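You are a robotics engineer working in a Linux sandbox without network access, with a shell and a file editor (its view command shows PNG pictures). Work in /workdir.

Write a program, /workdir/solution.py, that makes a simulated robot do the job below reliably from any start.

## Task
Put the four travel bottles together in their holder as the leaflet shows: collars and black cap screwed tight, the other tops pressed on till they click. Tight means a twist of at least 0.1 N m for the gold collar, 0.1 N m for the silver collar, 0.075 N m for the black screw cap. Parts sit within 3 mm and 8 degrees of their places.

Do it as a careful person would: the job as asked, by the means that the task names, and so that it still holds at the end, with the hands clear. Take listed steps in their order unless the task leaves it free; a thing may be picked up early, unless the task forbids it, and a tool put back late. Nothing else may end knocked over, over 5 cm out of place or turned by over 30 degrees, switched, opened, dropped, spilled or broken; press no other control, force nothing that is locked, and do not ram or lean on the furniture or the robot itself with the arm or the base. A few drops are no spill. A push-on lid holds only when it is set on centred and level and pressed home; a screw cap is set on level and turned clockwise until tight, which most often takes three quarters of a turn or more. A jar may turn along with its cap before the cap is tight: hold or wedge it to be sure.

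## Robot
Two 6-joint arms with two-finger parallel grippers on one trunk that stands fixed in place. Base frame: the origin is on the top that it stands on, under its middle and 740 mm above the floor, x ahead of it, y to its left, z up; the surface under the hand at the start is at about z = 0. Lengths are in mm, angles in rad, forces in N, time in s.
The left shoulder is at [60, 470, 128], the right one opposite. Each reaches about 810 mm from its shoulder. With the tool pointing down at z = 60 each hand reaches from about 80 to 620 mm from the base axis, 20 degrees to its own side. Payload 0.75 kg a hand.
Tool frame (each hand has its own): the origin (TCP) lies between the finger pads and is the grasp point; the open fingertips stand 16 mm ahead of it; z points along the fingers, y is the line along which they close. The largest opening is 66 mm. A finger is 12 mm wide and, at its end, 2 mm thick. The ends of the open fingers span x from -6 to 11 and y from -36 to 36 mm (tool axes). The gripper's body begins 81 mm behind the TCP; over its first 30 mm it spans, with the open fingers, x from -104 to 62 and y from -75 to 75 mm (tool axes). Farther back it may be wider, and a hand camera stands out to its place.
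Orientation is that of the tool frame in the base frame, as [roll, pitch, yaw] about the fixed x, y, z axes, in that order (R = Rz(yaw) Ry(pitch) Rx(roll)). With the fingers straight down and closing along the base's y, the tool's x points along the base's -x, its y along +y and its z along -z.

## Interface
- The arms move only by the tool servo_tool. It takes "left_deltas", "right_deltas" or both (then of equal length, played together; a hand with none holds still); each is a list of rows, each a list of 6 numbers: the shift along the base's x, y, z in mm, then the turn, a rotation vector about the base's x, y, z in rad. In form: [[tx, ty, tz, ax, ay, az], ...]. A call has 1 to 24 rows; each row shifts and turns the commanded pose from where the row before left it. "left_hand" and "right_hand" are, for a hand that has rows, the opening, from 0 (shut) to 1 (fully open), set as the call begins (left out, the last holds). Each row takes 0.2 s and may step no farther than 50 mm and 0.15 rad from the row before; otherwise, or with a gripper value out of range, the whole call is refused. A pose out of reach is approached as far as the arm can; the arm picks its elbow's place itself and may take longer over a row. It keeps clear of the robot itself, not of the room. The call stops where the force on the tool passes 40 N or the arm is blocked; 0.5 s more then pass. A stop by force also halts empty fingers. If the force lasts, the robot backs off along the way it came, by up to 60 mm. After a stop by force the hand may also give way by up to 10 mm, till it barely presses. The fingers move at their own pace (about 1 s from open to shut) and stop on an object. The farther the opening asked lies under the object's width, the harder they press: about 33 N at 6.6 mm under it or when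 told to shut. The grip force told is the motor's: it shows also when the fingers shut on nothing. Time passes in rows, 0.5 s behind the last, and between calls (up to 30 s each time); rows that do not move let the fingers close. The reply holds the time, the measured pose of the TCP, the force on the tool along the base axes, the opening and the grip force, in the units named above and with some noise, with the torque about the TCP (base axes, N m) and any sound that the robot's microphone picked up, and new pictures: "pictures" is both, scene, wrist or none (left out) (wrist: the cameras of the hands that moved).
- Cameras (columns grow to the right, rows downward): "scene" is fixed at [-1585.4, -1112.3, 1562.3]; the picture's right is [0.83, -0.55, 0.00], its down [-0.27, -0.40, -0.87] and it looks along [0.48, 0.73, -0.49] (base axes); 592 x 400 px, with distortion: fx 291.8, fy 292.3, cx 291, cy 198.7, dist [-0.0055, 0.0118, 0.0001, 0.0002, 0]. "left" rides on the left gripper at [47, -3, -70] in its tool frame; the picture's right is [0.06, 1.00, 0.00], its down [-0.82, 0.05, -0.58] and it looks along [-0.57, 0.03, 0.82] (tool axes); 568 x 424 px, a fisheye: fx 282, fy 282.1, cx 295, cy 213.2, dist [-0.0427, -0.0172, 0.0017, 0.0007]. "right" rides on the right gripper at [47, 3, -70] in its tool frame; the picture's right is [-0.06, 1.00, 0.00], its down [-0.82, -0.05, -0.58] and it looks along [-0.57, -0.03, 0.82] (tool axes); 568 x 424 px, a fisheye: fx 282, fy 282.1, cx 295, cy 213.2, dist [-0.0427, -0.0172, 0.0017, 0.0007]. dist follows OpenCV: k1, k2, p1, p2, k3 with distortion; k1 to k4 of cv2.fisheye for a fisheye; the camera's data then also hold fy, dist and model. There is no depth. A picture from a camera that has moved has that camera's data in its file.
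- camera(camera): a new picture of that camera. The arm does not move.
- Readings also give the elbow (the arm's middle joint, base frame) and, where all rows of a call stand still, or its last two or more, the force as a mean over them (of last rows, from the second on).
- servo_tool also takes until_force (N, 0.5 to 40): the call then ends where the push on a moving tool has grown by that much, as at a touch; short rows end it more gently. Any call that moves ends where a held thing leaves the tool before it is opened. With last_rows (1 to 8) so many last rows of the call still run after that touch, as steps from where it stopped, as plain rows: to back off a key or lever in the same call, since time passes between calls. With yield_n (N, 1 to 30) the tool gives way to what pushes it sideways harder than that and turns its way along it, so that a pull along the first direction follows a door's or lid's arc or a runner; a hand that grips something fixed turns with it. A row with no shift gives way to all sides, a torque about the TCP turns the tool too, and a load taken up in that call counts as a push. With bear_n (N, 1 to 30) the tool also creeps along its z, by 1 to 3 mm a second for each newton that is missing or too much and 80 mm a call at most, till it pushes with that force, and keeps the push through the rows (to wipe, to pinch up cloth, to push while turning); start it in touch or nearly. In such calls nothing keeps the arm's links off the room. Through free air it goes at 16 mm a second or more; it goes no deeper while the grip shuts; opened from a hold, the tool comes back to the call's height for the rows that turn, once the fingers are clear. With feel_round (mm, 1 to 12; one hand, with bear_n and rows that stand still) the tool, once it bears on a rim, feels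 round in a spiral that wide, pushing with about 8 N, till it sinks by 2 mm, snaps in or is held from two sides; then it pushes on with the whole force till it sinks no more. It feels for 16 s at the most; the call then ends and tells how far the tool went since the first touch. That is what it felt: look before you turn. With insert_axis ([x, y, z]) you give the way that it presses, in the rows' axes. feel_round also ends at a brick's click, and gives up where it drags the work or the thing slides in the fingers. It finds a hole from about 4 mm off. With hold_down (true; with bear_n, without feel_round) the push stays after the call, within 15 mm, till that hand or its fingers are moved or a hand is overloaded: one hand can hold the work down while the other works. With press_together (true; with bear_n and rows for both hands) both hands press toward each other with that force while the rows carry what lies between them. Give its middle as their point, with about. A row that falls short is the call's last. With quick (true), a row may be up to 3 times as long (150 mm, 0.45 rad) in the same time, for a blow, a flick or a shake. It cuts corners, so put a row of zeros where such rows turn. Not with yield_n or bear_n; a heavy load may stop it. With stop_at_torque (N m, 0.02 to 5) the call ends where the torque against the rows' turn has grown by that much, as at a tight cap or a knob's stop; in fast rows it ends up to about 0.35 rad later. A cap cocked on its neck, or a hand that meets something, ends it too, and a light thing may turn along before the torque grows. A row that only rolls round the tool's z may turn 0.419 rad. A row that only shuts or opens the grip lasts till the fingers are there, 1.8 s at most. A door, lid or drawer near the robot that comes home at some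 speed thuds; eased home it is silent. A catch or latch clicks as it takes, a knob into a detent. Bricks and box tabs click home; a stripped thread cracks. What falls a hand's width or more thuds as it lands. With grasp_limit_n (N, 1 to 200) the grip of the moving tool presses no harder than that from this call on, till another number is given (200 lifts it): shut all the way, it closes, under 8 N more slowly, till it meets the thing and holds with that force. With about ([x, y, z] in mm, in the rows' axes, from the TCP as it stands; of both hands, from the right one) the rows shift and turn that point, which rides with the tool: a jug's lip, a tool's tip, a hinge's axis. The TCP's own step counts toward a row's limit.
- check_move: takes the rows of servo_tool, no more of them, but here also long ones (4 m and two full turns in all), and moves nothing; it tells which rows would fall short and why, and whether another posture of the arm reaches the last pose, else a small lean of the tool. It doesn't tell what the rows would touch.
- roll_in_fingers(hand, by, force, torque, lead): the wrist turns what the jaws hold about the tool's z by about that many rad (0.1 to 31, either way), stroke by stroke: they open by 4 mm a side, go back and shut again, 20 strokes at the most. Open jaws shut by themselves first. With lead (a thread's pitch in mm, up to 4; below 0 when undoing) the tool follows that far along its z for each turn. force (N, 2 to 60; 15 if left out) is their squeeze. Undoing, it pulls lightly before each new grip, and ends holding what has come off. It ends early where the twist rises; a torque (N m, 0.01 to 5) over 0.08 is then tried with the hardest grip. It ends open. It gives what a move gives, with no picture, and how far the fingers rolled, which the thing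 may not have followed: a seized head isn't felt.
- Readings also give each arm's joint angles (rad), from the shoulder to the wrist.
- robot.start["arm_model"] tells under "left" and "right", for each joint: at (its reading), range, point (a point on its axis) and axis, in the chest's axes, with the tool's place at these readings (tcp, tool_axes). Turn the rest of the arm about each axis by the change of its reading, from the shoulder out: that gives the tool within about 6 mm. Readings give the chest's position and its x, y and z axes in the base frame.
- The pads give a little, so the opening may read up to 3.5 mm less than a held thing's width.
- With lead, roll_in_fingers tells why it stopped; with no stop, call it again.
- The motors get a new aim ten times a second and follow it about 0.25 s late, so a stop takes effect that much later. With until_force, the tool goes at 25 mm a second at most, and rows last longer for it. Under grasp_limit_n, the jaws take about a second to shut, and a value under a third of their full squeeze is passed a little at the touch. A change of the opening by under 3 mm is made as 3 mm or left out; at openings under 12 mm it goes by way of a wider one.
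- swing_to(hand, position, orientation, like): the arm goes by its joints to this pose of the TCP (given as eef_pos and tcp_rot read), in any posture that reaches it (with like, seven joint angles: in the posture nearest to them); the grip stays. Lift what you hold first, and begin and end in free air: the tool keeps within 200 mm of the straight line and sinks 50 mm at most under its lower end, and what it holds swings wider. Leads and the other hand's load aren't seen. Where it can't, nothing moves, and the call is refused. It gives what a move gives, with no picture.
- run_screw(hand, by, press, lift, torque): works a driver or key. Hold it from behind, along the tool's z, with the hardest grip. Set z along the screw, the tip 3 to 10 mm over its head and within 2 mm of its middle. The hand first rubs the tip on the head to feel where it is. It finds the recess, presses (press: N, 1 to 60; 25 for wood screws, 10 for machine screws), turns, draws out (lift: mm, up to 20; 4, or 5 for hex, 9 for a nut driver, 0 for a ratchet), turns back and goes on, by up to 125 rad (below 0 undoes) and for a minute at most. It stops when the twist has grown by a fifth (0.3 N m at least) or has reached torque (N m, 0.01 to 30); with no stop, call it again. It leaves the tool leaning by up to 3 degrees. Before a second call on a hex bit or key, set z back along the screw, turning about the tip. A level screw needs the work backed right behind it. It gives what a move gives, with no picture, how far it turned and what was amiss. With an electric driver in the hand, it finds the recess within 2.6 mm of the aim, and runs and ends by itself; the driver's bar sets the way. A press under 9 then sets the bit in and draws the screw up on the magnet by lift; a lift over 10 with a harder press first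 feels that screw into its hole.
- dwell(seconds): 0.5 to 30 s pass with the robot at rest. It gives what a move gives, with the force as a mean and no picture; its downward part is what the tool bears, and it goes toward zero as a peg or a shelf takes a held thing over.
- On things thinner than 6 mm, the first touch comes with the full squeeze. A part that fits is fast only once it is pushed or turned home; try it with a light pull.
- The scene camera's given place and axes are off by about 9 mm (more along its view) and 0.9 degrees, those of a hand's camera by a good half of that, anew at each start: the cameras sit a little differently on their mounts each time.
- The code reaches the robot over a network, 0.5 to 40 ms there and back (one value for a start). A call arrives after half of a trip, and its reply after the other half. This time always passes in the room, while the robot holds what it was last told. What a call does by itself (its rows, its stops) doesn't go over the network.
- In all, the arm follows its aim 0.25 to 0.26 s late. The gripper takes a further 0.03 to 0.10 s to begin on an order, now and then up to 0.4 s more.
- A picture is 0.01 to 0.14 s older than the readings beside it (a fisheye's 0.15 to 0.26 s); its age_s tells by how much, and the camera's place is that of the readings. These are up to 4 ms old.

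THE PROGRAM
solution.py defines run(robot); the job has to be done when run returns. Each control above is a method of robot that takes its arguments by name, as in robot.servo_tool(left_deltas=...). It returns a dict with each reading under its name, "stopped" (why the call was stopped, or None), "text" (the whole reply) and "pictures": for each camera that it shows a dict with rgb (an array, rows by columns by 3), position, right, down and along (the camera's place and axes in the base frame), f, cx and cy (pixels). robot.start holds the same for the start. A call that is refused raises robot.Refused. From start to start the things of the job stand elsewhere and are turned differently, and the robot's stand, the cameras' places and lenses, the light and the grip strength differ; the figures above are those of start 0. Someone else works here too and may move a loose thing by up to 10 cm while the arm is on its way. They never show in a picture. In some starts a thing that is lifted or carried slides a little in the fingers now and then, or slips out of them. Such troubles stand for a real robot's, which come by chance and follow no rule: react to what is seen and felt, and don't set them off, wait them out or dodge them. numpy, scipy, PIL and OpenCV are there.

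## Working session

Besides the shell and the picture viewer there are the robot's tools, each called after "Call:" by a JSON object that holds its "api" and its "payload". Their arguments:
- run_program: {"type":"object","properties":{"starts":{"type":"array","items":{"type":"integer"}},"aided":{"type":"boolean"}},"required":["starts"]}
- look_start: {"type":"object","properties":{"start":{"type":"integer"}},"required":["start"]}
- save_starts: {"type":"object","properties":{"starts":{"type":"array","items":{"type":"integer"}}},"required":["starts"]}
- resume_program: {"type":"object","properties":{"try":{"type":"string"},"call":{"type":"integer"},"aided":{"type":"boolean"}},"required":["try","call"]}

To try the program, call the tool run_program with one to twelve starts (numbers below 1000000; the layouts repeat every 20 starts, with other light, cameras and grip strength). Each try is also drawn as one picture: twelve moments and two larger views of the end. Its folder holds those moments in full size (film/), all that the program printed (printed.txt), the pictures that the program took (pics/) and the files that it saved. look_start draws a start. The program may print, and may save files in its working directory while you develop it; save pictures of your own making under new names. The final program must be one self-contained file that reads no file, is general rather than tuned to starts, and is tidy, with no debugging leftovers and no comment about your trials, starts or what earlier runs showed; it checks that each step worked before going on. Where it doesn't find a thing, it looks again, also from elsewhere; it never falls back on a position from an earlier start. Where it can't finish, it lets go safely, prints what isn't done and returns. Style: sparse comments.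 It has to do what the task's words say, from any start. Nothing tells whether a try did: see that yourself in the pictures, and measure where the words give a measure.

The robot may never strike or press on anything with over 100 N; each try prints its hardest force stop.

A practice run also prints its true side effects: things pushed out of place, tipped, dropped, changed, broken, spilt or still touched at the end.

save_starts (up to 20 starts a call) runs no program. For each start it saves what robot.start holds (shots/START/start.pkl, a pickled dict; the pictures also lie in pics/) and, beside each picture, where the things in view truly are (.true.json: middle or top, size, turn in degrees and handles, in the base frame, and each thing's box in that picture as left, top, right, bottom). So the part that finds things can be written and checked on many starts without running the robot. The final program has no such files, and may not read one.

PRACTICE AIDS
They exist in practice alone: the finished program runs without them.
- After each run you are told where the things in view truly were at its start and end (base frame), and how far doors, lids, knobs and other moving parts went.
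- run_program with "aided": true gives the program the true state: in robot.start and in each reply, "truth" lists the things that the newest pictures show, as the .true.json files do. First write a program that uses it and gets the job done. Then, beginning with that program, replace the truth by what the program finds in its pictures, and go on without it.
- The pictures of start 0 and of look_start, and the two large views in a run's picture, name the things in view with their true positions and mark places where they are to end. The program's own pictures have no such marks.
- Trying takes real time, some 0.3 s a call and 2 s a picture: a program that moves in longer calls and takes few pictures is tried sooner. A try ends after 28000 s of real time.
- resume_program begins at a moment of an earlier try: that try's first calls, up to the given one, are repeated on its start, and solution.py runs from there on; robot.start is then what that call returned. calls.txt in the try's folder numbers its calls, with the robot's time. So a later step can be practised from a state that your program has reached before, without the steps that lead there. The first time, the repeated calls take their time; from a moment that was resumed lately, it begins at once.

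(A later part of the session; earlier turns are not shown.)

```bash
cd /workdir && cat src/d_scene.py src/e_arm.py src/f_room.py
```

```text
# ---------------------------------------------------------------- where things and hands truly are

# For each arm: joint zeros, joint flex under load, base pose, camera mount, and what the model leaves out.
ZERO, FLEX, BASE, MOUNT, REST = slice(0, 6), slice(6, 10), slice(10, 16), slice(16, 22), slice(22, 28)
ARM_SIGMA = np.r_[np.array([1.5, 1.2, 1.2, 4, 1.5, 2.5, .4, .8, 1, 1]) * DEG, 3, 3, 2, [.4 * DEG] * 3,
                  5, 5, 5, [.9 * DEG] * 3, .7, .7, .7, [.2 * DEG] * 3]


def spread(shift, turn):
    """Covariance of a pose from its deviations in mm and degrees."""
    return np.diag(np.r_[np.broadcast_to(shift, 3), np.broadcast_to(turn, 3) * DEG] ** 2)


def both(R):
    return np.kron(np.eye(2), R)


class Body:
    """T is the pose on the table, or in the tool's frame while a hand holds it; None while it is lost."""

    def __init__(self, name, shape):
        self.name, self.shape, self.T, self.hand, self.at = name, shape, None, None, None


class Scene:
    """One Kalman filter over both arms' errors and all bodies' poses."""

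    def __init__(self, link, bodies):
        self.link, self.bodies = link, bodies
        self.at = {h: slice(28 * i, 28 * i + 28) for i, h in enumerate(HANDS)}
        for i, body in enumerate(bodies):
            body.at = slice(56 + 6 * i, 62 + 6 * i)
        self.x = np.zeros(56)
        self.P = np.diag(np.r_[ARM_SIGMA, ARM_SIGMA, np.zeros(6 * len(bodies))] ** 2)
        self.seen_from = {h: link.joints(h) for h in HANDS}
        self.mounts, self.grey = {}, {h: np.full(3, 160, np.float32) for h in HANDS}
        self.jaws = {h: Body('jaws', JAWS) for h in HANDS}
        for h in HANDS:
            picture, reply = link.reply['pictures'][h], link.reply
            u, _, vt = np.linalg.svd(np.array([picture['right'], picture['down'], picture['along']]).T)
            tool = pose(Rotation.from_euler('xyz', reply[h + '_tcp_rot']).as_matrix(), reply[h + '_eef_pos'])
            self.mounts[h] = inv(tool) @ pose(u @ vt, picture['position'])
            self.jaws[h].T, self.jaws[h].hand = np.eye(4), h

    def kept(self, h, q):
        moved = norm(q - self.seen_from[h])
        return math.exp(-(moved + .03 * (moved > 0)) / .4)

    def tool(self, h, q=None):
        """The true tool pose at these joint readings, and its rate with the state."""
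        q = self.link.joints(h) if q is None else q
        x, load, kept = self.x[self.at[h]], gravity_load(h, q)[1:5], self.kept(h, q)
        true = q + x[ZERO] + np.r_[0, x[FLEX] * load, 0]
        T, rates = shifted(fk(h, true), -shoulder(h)), jacobian(h, true)
        J = np.zeros((6, len(self.P)))
        J[:, self.at[h]] = np.c_[rates, rates[:, 1:5] * load, carry_over(T[:3, 3]), np.zeros((6, 6)), kept * np.eye(6)]
        return nudged(pose(rot(x[BASE][3:]), shoulder(h) + x[BASE][:3]) @ T, kept * x[REST]), J

    def joints_for(self, h, goal):
        """The readings at which the true tool stands at `goal`; None if out of reach."""
        x = self.x[self.at[h]]
        goal = shifted(inv(pose(rot(x[BASE][3:]), shoulder(h) + x[BASE][:3])) @ goal, shoulder(h))
        q = ik(h, goal)
        for _ in range(2):
            if q is None:
                return None
            true = ik(h, nudged(goal, -self.kept(h, q) * x[REST]))
            q = None if true is None else true - x[ZERO] - np.r_[0, x[FLEX] * gravity_load(h, q)[1:5], 0]
        return q if slack(q) > 0 else None

    def riding(self, h, q, T, at):
        tool, J = self.tool(h, q)
        J = carry_over(tool[:3, :3] @ T[:3, 3]) @ J
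        if at:
            J[:, at] += both(tool[:3, :3])
        return tool @ T, J

    def mount(self, h):
        return nudged(self.mounts[h], self.x[self.at[h]][MOUNT])

    def camera(self, view):
        first = self.at[view.h].start + MOUNT.start
        return self.riding(view.h, view.joints[view.h], self.mount(view.h), slice(first, first + 6))

    def placed(self, body, view=None):
        if body.hand:
            return self.riding(body.hand, view and view.joints[body.hand], body.T, body.at)
        J = np.zeros((6, len(self.P)))
        J[:, body.at] = np.eye(6)
        return body.T, J

    def relative(self, view, body):
        (C, JC), (T, JT) = self.camera(view), self.placed(body, view)
        return inv(C) @ T, both(C[:3, :3].T) @ (JT - carry_over(T[:3, 3] - C[:3, 3]) @ JC)

    def put(self, body, T, noise, J=None, hand=None):
        """Gives the body a new pose whose error is J times the state's error, plus noise."""
        J = np.zeros((6, len(self.P))) if J is None else J
        rows = J @ self.P
        own = rows @ J.T + noise
        self.P[body.at], self.P[:, body.at] = rows, rows.T
        self.P[body.at, body.at] = own
        body.T, body.hand = T, hand

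    def put_on(self, body, parent, T, noise):
        J = carry_over(parent.T[:3, :3] @ T[:3, 3]) @ self.placed(parent)[1]
        self.put(body, parent.T @ T, noise, J)

    def put_in_hand(self, body, h, noise):
        self.arrive(h, self.link.joints(h))
        (tool, JH), (T, JT) = self.tool(h), self.placed(body)
        J = both(tool[:3, :3].T) @ (JT - carry_over(T[:3, 3] - tool[:3, 3]) @ JH)
        self.put(body, inv(tool) @ T, noise, J, h)

    def let_go(self, body, noise):
        self.arrive(body.hand, self.link.joints(body.hand))
        T, J = self.placed(body)
        self.put(body, T, noise, J)

    def know(self, body, H, miss, sigma):
        """Takes in that H times a twist of the body's pose should be `miss`."""
        PH = self.P[:, body.at] @ H.T
        gain = PH @ np.linalg.inv(H @ PH[body.at] + np.diag(np.square(sigma)))
        self.move_by(gain @ miss)
        self.P = self.P - gain @ PH.T

    def arrive(self, h, q):
        kept, first = self.kept(h, q), self.at[h].start + REST.start
        rest = slice(first, first + 6)
        self.x[rest] *= kept
        self.P[rest] *= kept
        self.P[:, rest] *= kept
        self.P[rest, rest] += np.diag((1 - kept ** 2) * ARM_SIGMA[REST] ** 2)
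        self.seen_from[h] = q

    def view(self, h, picture):
        view = View(picture, h, {k: self.link.joints(k) for k in HANDS}, {k: self.link.opening(k) for k in HANDS})
        view.balance(self.camera(view)[0], self.grey[h])
        self.grey[h] = view.grey
        return view

    def hands_in(self, view):
        for h in HANDS:
            tool = self.tool(h, view.joints[h])[0]
            for side, shape in FINGERS.items():
                yield shape, tool @ pose(p=(0, side * view.openings[h] / 2, 0))
            if h != view.h:
                yield WRIST_PARTS, tool

    def others(self, view, body=None):
        """Everything else that can be in the way of the view, in the camera's frame."""
        into = inv(self.camera(view)[0])
        shapes = [(b.shape, self.placed(b, view)[0]) for b in self.bodies if b is not body and b.T is not None]
        return [(shape, into @ T) for shape, T in shapes + list(self.hands_in(view))]

    def fit(self, view, image, body, noise=0.):
        self.arrive(view.h, view.joints[view.h])
        T, H = self.relative(view, body)
        into = both(T[:3, :3] @ body.T[:3, :3].T)
        S = H @ self.P @ H.T + into @ (noise + np.zeros((6, 6))) @ into.T
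        others = [] if body.shape is JAWS else self.others(view, body)
        return Fit(view.lens, image, body.shape, T, S, others, body.hand == view.h)

    def move_by(self, step):
        self.x = self.x + step[:56]
        for body in self.bodies:
            if body.T is not None and step[body.at].any():
                body.T = nudged(body.T, step[body.at])

    def mismatch(self, view, body, fit):
        """Chi-square of a fit against the scene as it stands."""
        T, H = self.relative(view, body)
        A, pull = fit.information, fit.pull - fit.information @ twist_to(fit.T, T)
        return pull @ np.linalg.solve(A + A @ H @ self.P @ H.T @ A + np.linalg.inv(spread(3, 10)), pull)

    def absorb(self, view, body, fit):
        self.arrive(view.h, view.joints[view.h])
        total = np.zeros(len(self.P))
        for _ in range(4):
            T, H = self.relative(view, body)
            PH = self.P @ H.T
            gain = PH @ np.linalg.inv(np.eye(6) + fit.information @ H @ PH)
            step = gain @ (fit.pull - fit.information @ (twist_to(fit.T, T) - H @ total)) - total
            total += step
            self.move_by(step)
            if norm((H @ step)[3:]) < .01:
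                break
        self.P = self.P - gain @ fit.information @ PH.T
        self.P = (self.P + self.P.T) / 2

    def memo(self):
        return self.x.copy(), self.P.copy(), dict(self.seen_from), [(b.T, b.hand) for b in self.bodies]

    def restore(self, memo):
        self.x, self.P, self.seen_from = memo[0].copy(), memo[1].copy(), dict(memo[2])
        for body, (T, hand) in zip(self.bodies, memo[3]):
            body.T, body.hand = T, hand
# ---------------------------------------------------------------- driving soft joints with friction

STIFFNESS = np.array([43., 265., 227., 10.4, 37., 10.4])
JITTER = np.array([2, 3, 4, 2.5, 3.5, 3.5]) / 1000
TICK = .00153


class Trouble(Exception):
    pass


class Blocked(Trouble):
    pass


class Lost(Trouble):
    def __init__(self, part, why='not where it was'):
        super().__init__(why)
        self.part = part


class Link:
    """The robot and its latest readings."""

    def __init__(self, robot):
        self.robot, self.reply, self.heard = robot, robot.start, ''

    def call(self, control, **arguments):
        try:
            self.reply = getattr(self.robot, control)(**arguments)
        except self.robot.Refused as refusal:
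            raise Blocked(str(refusal))
        self.heard += ' '.join(line for line in self.reply['text'].splitlines() if line.startswith('heard'))
        return self.reply

    def joints(self, h):
        return np.delete(np.array(self.reply[h + '_joint angles'], float), 2)

    def opening(self, h):
        return self.reply[h + '_opening']


def paced(length, top):
    """Shares of the way after each row: a brisk start and a gentle arrival, so that no joint overshoots."""
    start, end = (.3, .6), (.04, .12, .25, .45, .7)
    for n in range(1, 999):
        steps = np.full(n, top)
        steps[:2] = np.minimum(steps[:2], start[:n])
        steps[::-1][:5] = np.minimum(steps[::-1][:5], end[:n])
        if steps.sum() >= length:
            break
    return np.cumsum(steps) / steps.sum()


def in_rows(twist):
    return np.maximum(norm(twist[..., :3]) / 48, norm(twist[..., 3:]) / .145)


class Arm:
    """Joint-space control. The aim leads each joint by its sag and by its frictional play, both learnt on the way."""
    COMMAND, PLAY, SAG, REST = slice(0, 6), slice(6, 12), slice(12, 18), slice(18, 24)

    def __init__(self, link, h):
        self.link, self.h = link, h
        self.x = np.r_[np.zeros(6), 4.5, 11, 8.5, 2.5, 2.5, 4.5, 0, 3, 2.2, 20, 15, 0, np.zeros(6)] / 1000
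        self.P = np.diag(np.r_[np.zeros(6), 1.5, 3, 3, 1.5, 1.5, 1.5, 0, .7, 1, 10, 12, 0, np.full(6, 2)] ** 2) / 1e6
        self.forget_aim()

    @property
    def q(self):
        return self.link.joints(self.h)

    @property
    def play(self):
        return np.maximum(self.x[self.PLAY], .001)

    @property
    def bearing(self):
        return self.link.reply[self.h + '_ft_force'][2] > 11.5

    def sag(self, q):
        return self.x[self.SAG] * gravity_load(self.h, q) + self.x[self.REST]

    @property
    def lead(self):
        return self.aim - self.q + self.sag(self.q)

    def forget_aim(self):
        self.aim = self.q - self.sag(self.q)
        self.P[:6], self.P[:, :6] = 0, 0
        self.P[:6, :6] = spread(5, 1)

    def send(self, aims, still=1, opening=None, pictures='none', **options):
        """Plays the aims as rows; false if the robot broke off."""
        rows, last = [], fk(self.h, self.aim)
        for aim in aims:
            T = fk(self.h, aim)
            step = twist_to(last, T)
            n = int(in_rows(step) / 1.02) + 1
            rows += [(step / n).tolist()] * n
            last, self.aim = T, aim
        rows += [[0.] * 6] * still
        if opening is not None:
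            options[self.h + '_hand'] = min(1., opening / STROKE)
        for k in range(0, len(rows), 24):
            reply = self.link.call('servo_tool', **{self.h + '_deltas': rows[k:k + 24]}, **options,
                                   pictures=pictures if k + 24 >= len(rows) else 'none')
            if reply['stopped'] or 'as far as the arm can' in reply['text']:
                self.forget_aim()
                return False
        return True

    def follow(self, path, free=True, **options):
        """Takes the joints through `path`; `free` tells that nothing is touched on the way."""
        start, play = self.q, self.play
        lead, turned, aims = np.zeros(6), start, []
        for q in path:
            going = abs(q - turned) > .6 * TICK
            lead = np.where(going, np.sign(q - turned) * play, lead)
            turned = np.where(going, q, turned)
            aims.append(q - self.sag(q) + lead)
        if not self.send(aims, **options):
            return False
        if free and not self.bearing:
            self.learn(self.q - start, lead)
        return True

    def learn(self, moved, lead):
        kept = math.exp(-norm(moved) / .5 - .03)
        self.x[self.REST] *= kept
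        self.P[self.REST] *= kept
        self.P[:, self.REST] *= kept
        self.P[self.REST, self.REST] += np.eye(6) * (1 - kept ** 2) * .002 ** 2
        slid = (abs(moved) > 1.5 * TICK) & (moved * lead > 0)
        side = np.sign(np.where(slid, lead, self.lead))
        mixed = np.eye(6)
        mixed[3:, 3:] = fk(self.h, self.aim)[:3, :3]
        rates = np.linalg.solve(jacobian(self.h, self.aim), mixed)
        H = np.c_[rates, -np.diag(side), np.diag(gravity_load(self.h, self.q)), np.eye(6)]
        sigma = np.hypot(JITTER, .3 * self.play * ramp(norm(moved), .03, .3))
        sigma[~slid & (abs(self.lead) < self.play + JITTER)] = 1
        gain = self.P @ H.T @ np.linalg.inv(H @ self.P @ H.T + np.diag(sigma ** 2))
        step = gain @ (side * self.play - self.lead)
        self.P -= gain @ H @ self.P
        self.x[6:] += step[6:]
        self.aim = self.aim + rates @ step[:6]

    def run(self, postures, speed=1., **options):
        """Follows the line through the postures at `speed` times the longest row."""
        postures = np.array([self.q, *postures])
        poses = [fk(self.h, q) for q in postures]
        way = np.cumsum([0] + [in_rows(twist_to(a, b)) + 1e-6 for a, b in zip(poses, poses[1:])])
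        at = paced(way[-1], speed) * way[-1]
        return self.follow(np.array([np.interp(at, way, column) for column in postures.T]).T, **options)
# ---------------------------------------------------------------- keeping clear

def finger_points():
    depth, points = (-16, 36, 52, 80), []
    for z in (16, 12, 8, 3, -3, -10, -18, -27, -36, -46, -56, -68):
        x0, x1, y0, y1 = (np.interp(-z, depth, v) for v in
                          ((-6, -22, -26, -24), (10, 21, 26, 24), (0, 5, 7, 7), (2.5, 24, 27, 27)))
        points += [(x, y, z) for x in np.linspace(x0, x1, 3 if z > -15 else 4) for y in (y0, y1)]
    return np.array(points)


def skin(shape, spacing):
    points = []
    for solid in shape.solids:
        low, high = solid.corners.min(0), solid.corners.max(0)
        grid = np.stack(np.meshgrid(*[np.linspace(a, b, int((b - a) / spacing) + 2) for a, b in zip(low, high)]), -1)
        points.append(grid[((grid == low) | (grid == high)).any(-1)])
    return np.vstack(points)


FINGER_POINTS, WRIST_POINTS = finger_points(), skin(WRIST_PARTS, 24)


def distance_to(points, shapes, limit):
    """Each point's distance to the nearest of the placed shapes, where that is under `limit`."""
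    nearest, low, high = np.full(len(points), float(limit)), points.min(0) - limit, points.max(0) + limit
    for shape, T in shapes:
        centre, half = apply(T, shape.centre), abs(T[:3, :3]) @ (shape.high - shape.centre)
        if (centre + half > low).all() and (centre - half < high).all():
            near = np.nonzero((abs(points - centre) < half + limit).all(1))[0]
            if len(near):
                nearest[near] = np.minimum(nearest[near], shape.distance((points[near] - T[:3, 3]) @ T[:3, :3]))
    return nearest


def base_gap(q):
    """How far the hand keeps from the zone round the arm's own base that the robot won't enter."""
    return norm(apply(fk('left', q), [0, 0, -54]) - shoulder('left') * [1, 1, 0]) - 186


class Room:
    """How far a hand keeps from everything else."""

    def __init__(self, scene):
        self.scene, self.background = scene, []

    def shapes(self, skip=()):
        return STANDING + self.background + [(b.shape, b.T) for b in self.scene.bodies
                                             if b.T is not None and not b.hand and b not in skip]

    def gap(self, tool, opening, skip=(), load=None, floor=0., limit=20.):
        """The least clearance of the hand, and of its load (a shape and its pose in the tool), in mm."""
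        fingers = FINGER_POINTS + [0, opening / 2, 0]
        near = np.vstack([fingers, fingers * [1, -1, 1]] + ([apply(load[1], load[0].corners[::2])] if load else []))
        near, far = apply(tool, near), apply(tool, WRIST_POINTS)
        points, room = np.vstack([near, far]), np.r_[np.zeros(len(near)), np.full(len(far), 6.)]
        return min((distance_to(points, self.shapes(skip), limit + 6) - room).min(), limit,
                   near[:, 2].min() + floor, far[:, 2].min() - 6)

    def arm_gap(self, h, q):
        _, joints, _ = chain(h, q)
        points = joints[2] + np.linspace(0, 1, 9)[:, None] * (joints[3] - joints[2])
        forearm = min(distance_to(points, self.shapes()[len(STANDING):], 70).min(), points[:, 2].min()) - 45
        return min(forearm, base_gap(q) + 13)
```

```bash
cd /workdir && grep -n "spray head" runs/032_start146/out.txt | head -30; sed -n '/spray head take/,$p' runs/032_start146/out.txt | cut -c1-230 | head -70
```

```text
101:[636 1252s] spray head take right 15 [293 -100 z-0 tilt0] (292 -94 z0 yaw-52 tilt0)
107:[652 1284s] spray head click [243 5 z106 tilt1] (244 15 z96 yaw176 tilt55)
108:[653 1287s]     unseen ['spray pump', 'spray head'] ['(240 10 z20 yaw-69 tilt0)', '(244 15 z96 yaw176 tilt55)']
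109:[654 1289s]     unseen ['spray pump', 'spray head'] ['(240 10 z20 yaw-69 tilt0)', '(244 15 z96 yaw176 tilt55)']
110:[654 1289s] spray head take right 0 [243 5 z106 tilt1] (244 15 z96 yaw176 tilt55)
111:[655 1290s]     unseen ['spray pump', 'spray head'] ['(240 10 z20 yaw-69 tilt0)', '(244 15 z96 yaw176 tilt55)']
112:[656 1292s]     unseen ['spray pump', 'spray head'] ['(240 10 z20 yaw-69 tilt0)', '(244 15 z96 yaw176 tilt55)']
115:[668 1309s] spray head take right 0 [242 5 z105 tilt0] (242 15 z96 yaw-162 tilt52)
116:[669 1312s]     unseen ['spray pump', 'spray head'] ['(241 10 z20 yaw-69 tilt0)', '(242 15 z96 yaw-162 tilt52)']
117:[670 1313s]     unseen ['spray pump', 'spray head'] ['(241 10 z20 yaw-69 tilt0)', '(242 15 z96 yaw-162 tilt52)']
118:[681 1331s]     unseen ['spray pump', 'spray head'] ['(241 10 z20 yaw-69 tilt0)', '(241 15 z96 yaw-154 tilt54)']
120:[711 1446s]   NOT found spray head 0.46 False (241 15 z96 yaw-154 tilt54)
121:[711 1446s] spray head take right 0 [242 5 z105 tilt0] (241 15 z96 yaw-154 tilt54)
122:[713 1474s]     unseen ['spray pump', 'spray head'] ['(241 10 z20 yaw-69 tilt0)', '(241 15 z96 yaw-154 tilt54)']
123:[714 1476s]     unseen ['spray pump', 'spray head'] ['(241 10 z20 yaw-69 tilt0)', '(241 15 z96 yaw-154 tilt54)']
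126:[721 1487s] spray head take right 0 [242 5 z105 tilt1] (239 16 z96 yaw-136 tilt55)
127:[722 1490s]     unseen ['spray pump', 'spray head'] ['(240 10 z20 yaw-68 tilt0)', '(239 16 z96 yaw-136 tilt55)']
128:[723 1492s]     unseen ['spray pump', 'spray head'] ['(240 10 z20 yaw-68 tilt0)', '(239 16 z96 yaw-136 tilt55)']
131:[731 1504s] spray head tug False (239 14 z98 yaw-110 tilt39) (241 10 z8 yaw0 tilt0)
133:[782 1703s]   NOT found spray head 0.38 False (239 14 z98 yaw-110 tilt39)
134:[782 1703s] restock ['spray head (239 14 z98 yaw-110 tilt39)'] None 0.38 (239 14 z98 yaw-110 tilt39)
135:[784 1742s]   found spray head 0.71 [164 412 z7 tilt90] (239 14 z98 yaw-110 tilt39)
137:[814 1852s]   NOT found spray head 0.58 False (239 14 z98 yaw-110 tilt39)
139:[844 1995s]   NOT found spray head 0.35 False (239 14 z98 yaw-110 tilt39)
141:[869 2094s]   NOT found spray head 0.49 False (239 14 z98 yaw-110 tilt39)
143:[900 2231s]   NOT found spray head 0.46 False (239 14 z98 yaw-110 tilt39)
145:[901 2251s] FAILED spray head
164:[963 2487s]   NOT found spray head 0.41 False (239 14 z98 yaw-110 tilt39)
165:[963 2487s] restock ['spray head (239 14 z98 yaw-110 tilt39)'] [224 124 z9 tilt90] 0.94 (221 129 z-4 yaw88 tilt88)
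[636 1252s] spray head take right 15 [293 -100 z-0 tilt0] (292 -94 z0 yaw-52 tilt0)
[638 1260s]     unseen ['spray bottle', 'gold collar', 'spray pump'] ['(240 9 z8 yaw0 tilt0)', '(240 9 z73 yaw58 tilt0)', '(240 10 z20 yaw-69 tilt0)']
[639 1261s]     unseen ['spray bottle', 'gold collar', 'spray pump'] ['(240 9 z8 yaw0 tilt0)', '(240 9 z73 yaw58 tilt0)', '(240 10 z20 yaw-69 tilt0)']
[649 1280s]   press False F[-1  0  8] M[-0.01 -0.02 -0.03] op 13.2 33N
[652 1284s]     unseen ['spray pump'] ['(240 10 z20 yaw-69 tilt0)']
[652 1284s]   left  [0.  0.5 7. ] (244 15 z96 yaw176 tilt55) (240 10 z8 yaw0 tilt0)
[652 1284s] spray head click [243 5 z106 tilt1] (244 15 z96 yaw176 tilt55)
[653 1287s]     unseen ['spray pump', 'spray head'] ['(240 10 z20 yaw-69 tilt0)', '(244 15 z96 yaw176 tilt55)']
[654 1289s]     unseen ['spray pump', 'spray head'] ['(240 10 z20 yaw-69 tilt0)', '(244 15 z96 yaw176 tilt55)']
[654 1289s] spray head take right 0 [243 5 z106 tilt1] (244 15 z96 yaw176 tilt55)
[655 1290s]     unseen ['spray pump', 'spray head'] ['(240 10 z20 yaw-69 tilt0)', '(244 15 z96 yaw176 tilt55)']
[656 1292s]     unseen ['spray pump', 'spray head'] ['(240 10 z20 yaw-69 tilt0)', '(244 15 z96 yaw176 tilt55)']
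[667 1307s]     unseen ['spray pump'] ['(241 10 z20 yaw-69 tilt0)']
[667 1307s] TROUBLE Trouble('missed') F[ 6 14  2] M[-0.16  0.05  0.09] op 65.9 0N
[668 1309s] spray head take right 0 [242 5 z105 tilt0] (242 15 z96 yaw-162 tilt52)
[669 1312s]     unseen ['spray pump', 'spray head'] ['(241 10 z20 yaw-69 tilt0)', '(242 15 z96 yaw-162 tilt52)']
[670 1313s]     unseen ['spray pump', 'spray head'] ['(241 10 z20 yaw-69 tilt0)', '(242 15 z96 yaw-162 tilt52)']
[681 1331s]     unseen ['spray pump', 'spray head'] ['(241 10 z20 yaw-69 tilt0)', '(241 15 z96 yaw-154 tilt54)']
[681 1331s] TROUBLE Lost('not where it was') F[ 5 13  2] M[-0.07  0.07  0.06] op 65.9 0N
[711 1446s]   NOT found spray head 0.46 False (241 15 z96 yaw-154 tilt54)
[711 1446s] spray head take right 0 [242 5 z105 tilt0] (241 15 z96 yaw-154 tilt54)
[713 1474s]     unseen ['spray pump', 'spray head'] ['(241 10 z20 yaw-69 tilt0)', '(241 15 z96 yaw-154 tilt54)']
[714 1476s]     unseen ['spray pump', 'spray head'] ['(241 10 z20 yaw-69 tilt0)', '(241 15 z96 yaw-154 tilt54)']
[720 1486s]     unseen ['spray pump'] ['(240 10 z20 yaw-68 tilt0)']
[720 1486s] TROUBLE Trouble('missed') F[ 5 12  2] M[-0.13 -0.03  0.16] op 65.9 0N
[721 1487s] spray head take right 0 [242 5 z105 tilt1] (239 16 z96 yaw-136 tilt55)
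[722 1490s]     unseen ['spray pump', 'spray head'] ['(240 10 z20 yaw-68 tilt0)', '(239 16 z96 yaw-136 tilt55)']
[723 1492s]     unseen ['spray pump', 'spray head'] ['(240 10 z20 yaw-68 tilt0)', '(239 16 z96 yaw-136 tilt55)']
   STOP 728 servo_tool stopped in row 4 (right hand): the held thing left the tool; the commanded pose is now the measured one
[728 1500s]   press False F[ 0 -2 -1] M[0.06 0.   0.01] op 0.0 26N
[731 1504s] spray head tug False (239 14 z98 yaw-110 tilt39) (241 10 z8 yaw0 tilt0)
[731 1504s] TROUBLE Trouble('not in the fingers') F[-1  1 -5] M[ 0.16 -0.03 -0.15] op 0.0 26N
[782 1703s]   NOT found spray head 0.38 False (239 14 z98 yaw-110 tilt39)
[782 1703s] restock ['spray head (239 14 z98 yaw-110 tilt39)'] None 0.38 (239 14 z98 yaw-110 tilt39)
[784 1742s]   found spray head 0.71 [164 412 z7 tilt90] (239 14 z98 yaw-110 tilt39)
[784 1742s] TROUBLE Lost('no way to grip it') F[0 0 2] M[-0.07  0.12 -0.06] op 65.9 0N
[814 1852s]   NOT found spray head 0.58 False (239 14 z98 yaw-110 tilt39)
[814 1852s] TROUBLE Trouble('not found') F[-6 14 -5] M[-0.1  -0.05  0.09] op 65.9 0N
[844 1995s]   NOT found spray head 0.35 False (239 14 z98 yaw-110 tilt39)
[844 1995s] TROUBLE Trouble('not found') F[ 1 -4 -2] M[-0.16  0.06  0.12] op 65.9 0N
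[869 2094s]   NOT found spray head 0.49 False (239 14 z98 yaw-110 tilt39)
[869 2094s] TROUBLE Trouble('not found') F[ -7 -14  -4] M[-0.1   0.07 -0.07] op 65.9 0N
[900 2231s]   NOT found spray head 0.46 False (239 14 z98 yaw-110 tilt39)
[900 2231s] TROUBLE Trouble('not found') F[2 0 2] M[0.11 0.02 0.1 ] op 65.9 0N
[901 2251s] FAILED spray head
Traceback (most recent call last):
  File "solution.py", line 2259, in co
    try: return _co(d, st)
                ~~~^^^^^^^
  File "solution.py", line 2213, in g
    r = f(s, *a, **k)
  File "solution.py", line 2110, in carry_out
    raise Trouble('not found')
<run_path>.Trouble: not found
[901 2251s] INJECT go on
[902 2255s]   end? [0.7  0.72]
[903 2259s]   end: [0.7  0.72]
[903 2259s] red bulb take right 90 [362 -83 z8 tilt90] (360 -77 z-4 yaw-45 tilt88)
[904 2261s]     unseen ['dropper bottle', 'silver collar', 'pipette'] ['(240 -55 z8 yaw90 tilt0)', '(240 -55 z67 yaw-91 tilt0)', '(240 -55 z18 yaw-49 tilt0)']
[905 2263s]     unseen ['dropper bottle', 'silver collar', 'pipette'] ['(240 -55 z8 yaw90 tilt0)', '(240 -55 z67 yaw-91 tilt0)', '(240 -55 z18 yaw-49 tilt0)']
[909 2273s] INJECT drop red bulb 0.88 [145.  58. 158.]
   TEXT 910 heard: thud, thud
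[911 2276s] TROUBLE Blocked('stopped on the way') F[-1 -7 -1] M[-0.08  0.1   0.17] op 0.0 24N
[963 2487s]   NOT found spray head 0.41 False (239 14 z98 yaw-110 tilt39)
[963 2487s] restock ['spray head (239 14 z98 yaw-110 tilt39)'] [224 124 z9 tilt90] 0.94 (221 129 z-4 yaw88 tilt88)
[963 2487s]   end? [-1.    0.07]
[964 2521s]   end: [-1.    0.07]
[964 2521s] red bulb take left 52 [225 123 z9 tilt90] (221 129 z-4 yaw88 tilt88)
[967 2534s]     unseen ['dropper bottle', 'silver collar', 'pipette'] ['(240 -55 z8 yaw90 tilt0)', '(240 -55 z67 yaw-91 tilt0)', '(240 -55 z18 yaw-49 tilt0)']
[968 2536s]     unseen ['dropper bottle', 'silver collar', 'pipette'] ['(240 -55 z8 yaw90 tilt0)', '(240 -55 z67 yaw-91 tilt0)', '(240 -55 z18 yaw-49 tilt0)']
```

```bash
cd /workdir && sed -n '/spray head take/,$p' runs/032_start141/out.txt | cut -c1-230 | head -70
```

```text
[688 1585s] spray head take left -15 [64 -132 z0 tilt0] (65 -132 z0 yaw-83 tilt0)
[696 1607s]     unseen ['spray pump'] ['(290 160 z20 yaw54 tilt0)']
[696 1607s]     in hand off [ 1.4 -0.  -2.2] 0deg [292 158 z124 tilt1] (291 161 z123 yaw-172 tilt1)
[697 1608s]     unseen ['spray pump'] ['(290 160 z20 yaw54 tilt0)']
[697 1608s]     in hand off [ 1.4 -0.  -2.3] 1deg [290 158 z110 tilt1] (289 161 z109 yaw-172 tilt1)
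[699 1611s]   press False F[ 4 -6 10] M[0.17 0.03 0.08] op 13.0 27N
[702 1615s]     unseen ['spray pump'] ['(290 160 z20 yaw60 tilt0)']
[702 1615s]   left  [ 0.3 -0.3  6.8] (290 160 z103 yaw-173 tilt1) (290 160 z8 yaw180 tilt0)
[702 1615s] spray head click [291 158 z106 tilt1] (290 160 z103 yaw-173 tilt1)
[703 1617s]     unseen ['spray pump'] ['(290 160 z20 yaw60 tilt0)']
[704 1619s]     unseen ['spray pump'] ['(290 160 z20 yaw60 tilt0)']
   TEXT 708 heard: snap
[708 1624s] INJECT deaf spray head
[710 1626s]   press False F[ 0 -2 31] M[-0.09  0.06  0.1 ] op 5.2 0N
[712 1629s]     unseen ['spray pump'] ['(290 160 z20 yaw60 tilt0)']
[712 1629s]   left  [-0.2  0.3  4.3] (290 160 z99 yaw-173 tilt0) (290 160 z8 yaw180 tilt0)
[712 1629s] spray head take left 0 [291 158 z103 tilt0] (290 160 z99 yaw-173 tilt0)
[713 1630s]     unseen ['spray pump'] ['(290 160 z20 yaw60 tilt0)']
[714 1632s]     unseen ['spray pump'] ['(290 160 z20 yaw60 tilt0)']
[720 1640s]   press False F[ 0 -3 17] M[-0.01 -0.05  0.02] op 10.8 27N
[723 1644s] spray head tug False (289 162 z120 yaw-171 tilt4) (289 161 z29 yaw-180 tilt1)
   STOP 724 servo_tool stopped in row 6 (left hand): the held thing left the tool; the commanded pose is now the measured one
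[724 1647s] TROUBLE Blocked('stopped on the way') F[-1 -3  1] M[ 0.13  0.03 -0.02] op 0.0 20N
[750 1730s]   found spray head 0.74 [211 -8 z7 tilt90] (207 -4 z9 yaw-174 tilt85)
[750 1730s] restock ['spray bottle (220 57 z0 yaw82 tilt90)', 'gold collar (213 23 z-3 yaw168 tilt90)', 'spray pump (216 40 z6 yaw168 tilt90)'] [211 -8 z7 tilt90] 0.74 (207 -4 z9 yaw-174 tilt85)
[750 1730s] spray head take right 60 [211 -8 z7 tilt90] (207 -4 z9 yaw-174 tilt85)
[752 1743s]     unseen ['spray bottle', 'gold collar', 'spray pump'] ['(220 57 z0 yaw82 tilt90)', '(213 23 z-3 yaw168 tilt90)', '(216 40 z6 yaw168 tilt90)']
[753 1744s]     unseen ['spray bottle', 'gold collar', 'spray pump'] ['(220 57 z0 yaw82 tilt90)', '(213 23 z-3 yaw168 tilt90)', '(216 40 z6 yaw168 tilt90)']
[762 1762s]     unseen ['gold collar', 'spray pump'] ['(285 156 z94 yaw-39 tilt10)', '(287 157 z44 yaw-88 tilt10)']
[762 1762s]     in hand off [ 0.3 -0.1 -1. ] 11deg [288 159 z126 tilt11] (280 154 z124 yaw11 tilt6)
[763 1764s]     unseen ['gold collar', 'spray pump'] ['(287 154 z91 yaw-40 tilt0)', '(287 154 z38 yaw-89 tilt0)']
[763 1764s]     in hand off [ 1.  -0.1 -2.2] 11deg [294 156 z117 tilt0] (287 154 z118 yaw11 tilt5)
[771 1774s]    peck 7 (0, 0) z 15.5 F[ 1  0 11] M[-0.09 -0.16  0.03] op 12.2 27N (289 156 z117 yaw9 tilt6) (289 155 z26 yaw30 tilt1)
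[772 1775s]     unseen ['gold collar', 'spray pump'] ['(289 154 z91 yaw-40 tilt1)', '(289 154 z38 yaw-90 tilt1)']
[772 1775s]     in hand off [ 1.4 -0.1 -2.8] 10deg [296 155 z117 tilt1] (290 154 z117 yaw10 tilt5)
[780 1786s]    peck 7 (0, 0) z 15.5 F[-1  2 13] M[-0.14 -0.14 -0.06] op 12.2 27N (292 158 z116 yaw2 tilt7) (291 158 z26 yaw23 tilt1)
[781 1787s]     unseen ['gold collar', 'spray pump'] ['(294 156 z91 yaw-47 tilt2)', '(293 156 z39 yaw-97 tilt3)']
[781 1787s]     in hand off [ 2.  -0.2 -3.9] 10deg [301 156 z116 tilt1] (295 156 z117 yaw2 tilt6)
[789 1797s]    peck 7 (1, 0) z 14.8 F[-1 -6 11] M[ 0.12 -0.17 -0.04] op 12.2 28N (292 158 z116 yaw1 tilt7) (292 157 z25 yaw23 tilt1)
[790 1798s]     unseen ['gold collar', 'spray pump'] ['(294 157 z91 yaw-48 tilt1)', '(294 156 z38 yaw-98 tilt1)']
[790 1798s]     in hand off [ 2.4 -0.3 -4.6] 10deg [301 156 z116 tilt2] (295 156 z117 yaw1 tilt6)
[798 1808s]    peck 7 (-1, 0) z 14.2 F[ 2 16 15] M[-0.24 -0.15 -0.06] op 12.2 27N (293 158 z116 yaw0 tilt7) (293 157 z25 yaw22 tilt2)
[799 1809s]     unseen ['gold collar', 'spray pump'] ['(297 157 z91 yaw-48 tilt2)', '(297 156 z38 yaw-98 tilt2)']
[799 1809s]     in hand off [ 2.5 -0.3 -4.8] 10deg [303 156 z116 tilt1] (298 157 z117 yaw0 tilt6)
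[807 1819s]    peck 7 (0, 1) z 14.7 F[-2 -8 14] M[-0.05 -0.17  0.07] op 12.2 27N (297 158 z116 yaw-1 tilt8) (295 157 z26 yaw22 tilt1)
[808 1820s]     unseen ['gold collar', 'spray pump'] ['(299 156 z91 yaw-48 tilt3)', '(299 156 z39 yaw-99 tilt3)']
[808 1820s]     in hand off [ 2.6 -0.4 -4.9] 10deg [306 155 z116 tilt1] (301 156 z117 yaw-1 tilt6)
[816 1830s]    peck 7 (0, -1) z 14.0 F[-1 -1 11] M[ 0.11 -0.18  0.05] op 12.2 27N (297 156 z116 yaw0 tilt8) (296 156 z26 yaw23 tilt1)
[817 1831s]     unseen ['gold collar', 'spray pump'] ['(300 156 z91 yaw-48 tilt3)', '(300 155 z38 yaw-98 tilt3)']
[817 1831s]     in hand off [ 2.7 -0.5 -5. ] 10deg [306 155 z116 tilt2] (302 156 z117 yaw0 tilt7)
[825 1840s]    peck 7 (2, 0) z 14.9 F[-3 -7 12] M[ 0.02 -0.17  0.09] op 12.2 27N (300 156 z116 yaw-1 tilt9) (298 155 z26 yaw23 tilt1)
[826 1842s]     unseen ['gold collar', 'spray pump'] ['(300 156 z91 yaw-48 tilt2)', '(300 155 z38 yaw-98 tilt2)']
[826 1842s]     in hand off [ 2.8 -0.5 -5.3] 10deg [306 154 z116 tilt2] (301 155 z116 yaw0 tilt7)
[834 1851s]    peck 7 (-2, 0) z 14.5 F[ 3 12 14] M[-0.19 -0.2  -0.05] op 12.2 27N (299 155 z116 yaw-2 tilt9) (298 155 z26 yaw22 tilt0)
[834 1851s] TROUBLE Trouble('out of reach') F[ 3 12 14] M[-0.19 -0.2  -0.05] op 12.2 27N
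[835 1859s]     unseen ['spray bottle', 'gold collar', 'spray pump'] ['(303 143 z26 yaw40 tilt10)', '(308 147 z89 yaw-31 tilt10)', '(306 145 z39 yaw-80 tilt10)']
[835 1859s]     in hand off [ 5.5 -0.5 -7.6] 12deg [313 148 z117 tilt4] (312 149 z118 yaw72 tilt3)
[836 1860s]     unseen ['gold collar', 'spray pump'] ['(305 150 z90 yaw-31 tilt11)', '(304 148 z38 yaw-80 tilt10)']
[836 1860s]     in hand off [ 6.2 -0.4 -8.9] 10deg [309 151 z117 tilt2] (308 154 z118 yaw72 tilt2)
[844 1870s]    peck 7 (0, 0) z 15.1 F[ 5 10 12] M[-0.05  0.24  0.01] op 12.2 27N (313 158 z117 yaw70 tilt6) (303 147 z25 yaw39 tilt14)
[845 1872s]     unseen ['spray bottle', 'gold collar', 'spray pump'] ['(303 147 z25 yaw38 tilt14)', '(309 153 z89 yaw-32 tilt14)', '(307 150 z38 yaw-81 tilt14)']
[845 1872s]     in hand off [ 6.2 -0.5 -9.2] 9deg [314 154 z117 tilt3] (313 158 z117 yaw69 tilt7)
[853 1881s]    peck 7 (0, 0) z 16.3 F[ 3  5 12] M[ 0.08  0.08 -0.15] op 12.2 27N (315 158 z117 yaw68 tilt8) (304 147 z25 yaw38 tilt15)
[854 1882s]     unseen ['gold collar', 'spray pump'] ['(309 154 z88 yaw-32 tilt15)', '(307 151 z38 yaw-81 tilt15)']
[854 1882s]     in hand off [ 5.5 -0.7 -9.5] 8deg [314 156 z117 tilt3] (314 159 z117 yaw68 tilt8)
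[862 1893s]    peck 7 (1, 0) z 13.0 F[-3 -3  8] M[ 0.17 -0.01 -0.06] op 12.2 28N (324 172 z113 yaw73 tilt17) (307 152 z24 yaw39 tilt25)
[863 1894s]     unseen ['spray bottle', 'gold collar', 'spray pump'] ['(306 151 z24 yaw39 tilt24)', '(314 162 z85 yaw-31 tilt24)', '(311 157 z38 yaw-78 tilt24)']
[863 1894s]     in hand off [  5.   -0.5 -10.8] 9deg [322 167 z116 tilt7] (320 171 z113 yaw73 tilt18)
[871 1904s]    peck 7 (-1, 0) z 13.2 F[ 7 14 13] M[-0.07  0.33 -0.05] op 12.2 27N (324 171 z112 yaw73 tilt19) (307 150 z24 yaw41 tilt27)
[872 1906s]     unseen ['spray bottle', 'gold collar', 'spray pump'] ['(305 150 z24 yaw40 tilt25)', '(314 162 z84 yaw-29 tilt25)', '(310 157 z38 yaw-76 tilt25)']
```

```bash
cd /workdir && cat dev/tt.py dev/show.py dev/state.py /tmp/h.py dev/ov.sh dev/ed.py dev/harness.py
```

```text
"""tt.py run from to name,name: truth trace"""
import sys; sys.path.insert(0,'/workdir/dev')
from sheet import calls
import numpy as np
run,a,b=sys.argv[1],int(sys.argv[2]),int(sys.argv[3]); names=sys.argv[4].split(',')
last=None
for i,(n,k,r) in enumerate(calls(run)):
    if not a<=i<=b: continue
    T={t['name']:t for t in r.get('truth') or []}
    s=' '.join('(%g %g z%g y%g t%g)'%(*T[n]['centre'][:2],T[n]['foot_top_z'][0],T[n]['yaw'],T[n]['tilt']) if n in T else '-' for n in names)
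    h='left' if 'left_deltas' in k else 'right'
    hd=[l for l in r.get('text','').splitlines() if l.startswith('heard')]
    if (T and s!=last) or hd or len(sys.argv)>5: print(i,h[0],np.array(r.get(h+'_eef_pos',[])),np.round(r.get(h+'_ft_force',[])).astype(int),r.get(h+'_opening'),s if T else '',*hd)
    if T: last=s
"""show.py run idx,idx,... size cols [names] [pad]: overlays of the noted state"""
import sys; sys.path.insert(0,'/workdir/dev')
from rp import *
ims=[]
for run,ids in zip(sys.argv[1].split('+'),sys.argv[2].split('+')):
    sg,V,tr=load2(run); sc=sg.scene; byi={(v.idx,v.h):v for v in V}; LL=looks(run); B={b.name:b for b in sc.bodies}
    for i in map(int,ids.split(',')):
        L=[L for L in LL if L[0]==i]; v=[v for v in V if v.idx>=i][0]; i=v.idx; L=[L for L in LL if L[0]==i]
        if not L: ims.append(zoom(dict(rgb=v.rgb),(150,90,410,350),int(sys.argv[3])/260,.8,grid=0)); continue
        L=L[-1]; set_state(sc,L); names=(sys.argv[5] if len(sys.argv)>5 and sys.argv[5] else L[2]).split(',')
        ims.append(draw(sc,byi[L[0],L[1]],[B[n] for n in names if n in B],box=int(sys.argv[3]),pad=int(sys.argv[6]) if len(sys.argv)>6 else 25,gamma=.8))
tile(ims,'/tmp/o.png',int(sys.argv[4]))
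"""state.py run call: replays a fault run to that call and pickles the scene state"""
import sys, os, pickle
sys.path.insert(0,'/workdir/dev')
from replay import *
def state(run, stop):
    src=open(f'/workdir/runs/{run}/solution.py').read()
    d=f'/tmp/rl/{run}'; os.makedirs(d,exist_ok=True); os.chdir(d)
    src=src.replace("_pk.dump((name, k, r), s.f); s.f.flush()","pass"); open('m2.py','w').write(src)
    L=module(d+'/m2.py'); out=sys.stdout
    job=replay(L,run,stop); sys.stdout=out
    st=dict(memo=job.scene.memo(),reply=job.link.reply,active=job.active,on={n:p.on and p.on.name for n,p in job.parts.items()},background=job.room.background[0][1])
    pickle.dump(st,open(f'/tmp/st_{run}_{stop}.pkl','wb'))
def load(L, run, stop):
    st=pickle.load(open(f'/tmp/st_{run}_{stop}.pkl','rb')); job=L.Job(Tape(run,0))
    job.scene.restore(st['memo']); job.link.reply=st['reply']; job.active=st['active']; B={b.name:b for b in job.scene.bodies}
    for n,o in st['on'].items(): job.parts[n].on=o and B[o]
    job.room.background=[(L.BACKGROUND,st['background'])]
    return job
if __name__=='__main__': state(sys.argv[1],int(sys.argv[2]))
def views(L, run, stop):
    out=[]
    for d in pickle.load(open(f'/tmp/st_{run}_{stop}.pkl','rb'))['views']:
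        v=L.View.__new__(L.View); v.__dict__.update(d); v.lens=L.Lens.__new__(L.Lens); v.lens.__dict__.update(d['lens']); out.append(v)
    return out
import sys; sys.path.insert(0,'/workdir/dev')
from replay import *
import os, cv2
run=sys.argv[1]; stop=int(sys.argv[2]); name=sys.argv[3]; at=np.array(eval(sys.argv[4]),float)
src=open(f'/workdir/runs/{run}/solution.py').read()
d=f'/tmp/rl/{run}'; os.makedirs(d,exist_ok=True); os.chdir(d)
src=src.replace("_pk.dump((name, k, r), s.f); s.f.flush()","pass"); open('m2.py','w').write(src)
L=module(d+'/m2.py'); out=sys.stdout
V=[]; f=L.Scene.view
def view(s,h,p):
    v=f(s,h,p); V.append(v); return v
L.Scene.view=view
job=replay(L,run,stop); sys.stdout=out
st=dict(memo=job.scene.memo(),reply=job.link.reply,active=job.active,on={n:p.on and p.on.name for n,p in job.parts.items()},background=job.room.background[0][1],
  views=[dict(v.__dict__,lens=v.lens.__dict__) for v in V])
pickle.dump(st,open(f'/tmp/st_{run}_{stop}.pkl','wb'))
for d in runs/$1_*; do echo "== $d $(tail -2 $d/out.txt | tr '\n' ' ' | cut -c1-100)"; grep -E "TROUBLE|FAILED|STOP|MOVED|straighten|found|restock|STALE|STOCK|tug|Error|Stopped|INJECT|thud|crack" $d/out.txt | grep -v perfume | sed -E 's/ M\[[^]]*\]//; s/ [0-9]+s\]/]/; s/ +/ /g' | cut -c1-150 | head -${2:-14}; done
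def sub(f,a,b,n=1):
    s=open(f).read(); assert s.count(a)>=1,(f,a); open(f,'w').write(s.replace(a,b) if n==0 else s.replace(a,b,n))
def cut(f,a,b,new):
    s=open(f).read(); i=s.index(a); j=s.index(b,i) if b else len(s); open(f,'w').write(s[:i]+new+s[j:])
import pickle as _pk, sys as _sys, time as _time, traceback as _tb
np.set_printoptions(precision=2, suppress=True, linewidth=220)
REC = None
class Rec:
    def __init__(s, robot):
        global REC; REC = s
        s._r = robot; s.touched = set(); s.start = robot.start; s.Refused = robot.Refused; s.f = open('calls.pkl', 'wb'); s.n = 0; s.truth = {}; s.last = robot.start; s.g = open('looks.pkl', 'wb'); s.ctl = open('ctl.txt', 'w', buffering=1)
        _pk.dump(('start', {}, robot.start), s.f)
        for t in robot.start.get('truth') or []: s.truth[t['name']] = t
    def __getattr__(s, name):
        def call(**k):
            r = getattr(s._r, name)(**k); s.n += 1
            _pk.dump((name, k, r), s.f); s.f.flush()
            for t in r.get('truth') or []:
                if t['name'] == 'perfume box': continue
                o = s.truth.get(t['name']); s.truth[t['name']] = t
                if o and t['name'] not in s.touched and norm(np.array(o['centre']) - t['centre']) > 4: print('   MOVED', s.n, t['name'], o['centre'], t['centre'], o['yaw'], t['yaw'], t['tilt'])
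            if 'time_s' in r: s.last = r
            if r.get('stopped'): print('   STOP', s.n, name, r['stopped'])
            for l in r.get('text', '').splitlines():
                if not l.startswith(('stop', 'time_s', 'left_', 'right_', 'chest', 'left joints', 'right joints', 'head pan')) and name != 'camera' and l.strip(): print('   TEXT', s.n, l[:300])
            return r
        return call
def log(*a): print(f'[{REC.n} {REC.last["time_s"]:.0f}s]', *a)
_follow = Arm.follow
def _f(s, path, free=True, **o):
    q0 = s.q; ok = _follow(s, path, free, **o)
    print(REC.n, s.h[0], len(path), int(free), 'mv', ((path[-1]-q0)*1e3).round().astype(int), 'err', ((s.q-path[-1])*1e3).round().astype(int), 'mm', twist_to(fk(s.h,path[-1]),fk(s.h,s.q))[:3].round(1), 'lead', (s.lead*1e3).round().astype(int), 'play', (s.play*1e3).round(1), file=REC.ctl)
    return ok
Arm.follow = _f
_view = Scene.view
def _v(s, h, p):
    v = _view(s, h, p); v.idx = REC.n; return v
Scene.view = _v
def note(scene, view, tag=''):
    _pk.dump((view.idx, view.h, tag, scene.x.copy(), dict(scene.seen_from), [(b.T, b.hand) for b in scene.bodies]), REC.g); REC.g.flush()
def harness(main):
    def run(robot):
        out = _sys.stdout; _sys.stdout = open('out.txt', 'w', buffering=1); t = _time.process_time()
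        try: main(Rec(robot))
        except Exception: _tb.print_exc(file=_sys.stdout); print(_tb.format_exc()[-600:], file=out)
        print('cpu', _time.process_time() - t); _sys.stdout = out
    return run
def tr(n):
    t = REC.truth.get(n); return t and '(%g %g z%g yaw%g tilt%g)' % (*t['centre'][:2], t['foot_top_z'][0], t['yaw'], t['tilt'])
def ft(hand):
    r = hand.link.reply; return 'F%s M%s op %.1f %.0fN' % (np.round(r.get(hand.h + '_mean force', r[hand.h + '_ft_force'])).astype(int), np.array(r[hand.h + '_moment']), hand.opening, r[hand.h + '_finger_force'])

_pih = Scene.put_in_hand
def _p(s, b, h, n): REC.touched.add(b.name); return _pih(s, b, h, n)
Scene.put_in_hand = _p
```

```bash
cd /workdir && python dev/tt.py 032_start146 636 656 'spray head,spray pump' all; rm -f /tmp/o.png; python dev/show.py 032_start146 638,639,652,653,667,681 420 3 'spray head,spray pump,gold collar' 20
```

```text
636 r [ 236.  -116.2  136.5] [ 1  1 -5] 65.9 (292 -94 z0 y-52 t0) (240 10 z20 y-69 t0)
637 r [291.1 -93.7 162.2] [-7 -9 -3] 32.1 (292 -94 z0 y-52 t0) (240 10 z20 y-69 t0)
638 r [293.2 -95.   57.3] [0 1 3] 32.1 (292 -94 z0 y-52 t0) (240 10 z20 y-69 t0)
639 r [294.7 -94.1  41.5] [0 0 3] 32.1 (292 -94 z0 y-52 t0) (240 10 z20 y-69 t0)
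640 r [295.3 -93.8  26.5] [ 0 -1  2] 32.1 (292 -94 z0 y-52 t0) (240 10 z20 y-69 t0)
641 r [295.7 -93.3  26.4] [1 1 3] 13.2 (292 -95 z0 y-52 t0) (240 10 z20 y-69 t0)
642 r [295.4 -93.4  54.7] [ 0  0 -5] 13.2 (292 -95 z28 y-52 t0) (240 10 z20 y-69 t0)
643 r [238.4   2.7 158.5] [ 6 13  2] 13.2 (241 11 z136 y-171 t1) (240 10 z20 y-69 t0)
644 r [238.2   3.1 145.7] [2 1 4] 13.2 (240 11 z123 y-172 t1) (240 10 z20 y-69 t0)
645 r [238.7   1.8 133.1] [0 0 3] 13.2 (241 10 z111 y-172 t1) (240 10 z20 y-69 t0)
646 r [238.9   2.2 132.8] [1 1 3] 13.2 (241 10 z111 y-172 t1) (240 10 z20 y-69 t0)
647 r [239.4   4.  127.6] [2 6 8] 13.2 (241 12 z106 y-172 t1) (240 10 z20 y-69 t1)
648 r [240.    5.2 128. ] [0 1 4] 13.2 (242 13 z106 y-172 t1) (240 11 z20 y-69 t1)
649 r [240.3   4.1 127.6] [-1  0  8] 13.2 (242 12 z106 y-172 t1) (241 10 z20 y-69 t1)
650 r [240.7   3.8 129.2] [-2 -3  0] 13.2 (242 12 z107 y-172 t1) (240 10 z20 y-69 t0)
651 r [240.8   3.8 129.2] [-2 -4 -1] 61.6 (244 15 z96 y176 t55) (240 10 z20 y-69 t0)
652 r [239.7   4.6 164.4] [-1  0 -4] 61.6 (244 15 z96 y176 t55) (240 10 z20 y-69 t0)
653 r [241.2   7.9 172.6] [ -6 -14  -5] 6.6 (244 15 z96 y176 t55) (240 10 z20 y-69 t0)
654 r [241.    8.3 149.1] [0 1 2] 6.6 (244 15 z96 y176 t55) (240 10 z20 y-69 t0)
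655 r [240.9   5.8 156.7] [ 2  2 -5] 31.6 (244 15 z96 y176 t55) (240 10 z20 y-69 t0)
656 r [240.2   6.1 142. ] [ 7 16  3] 31.6 (244 15 z96 y176 t55) (240 10 z20 y-69 t0)
```

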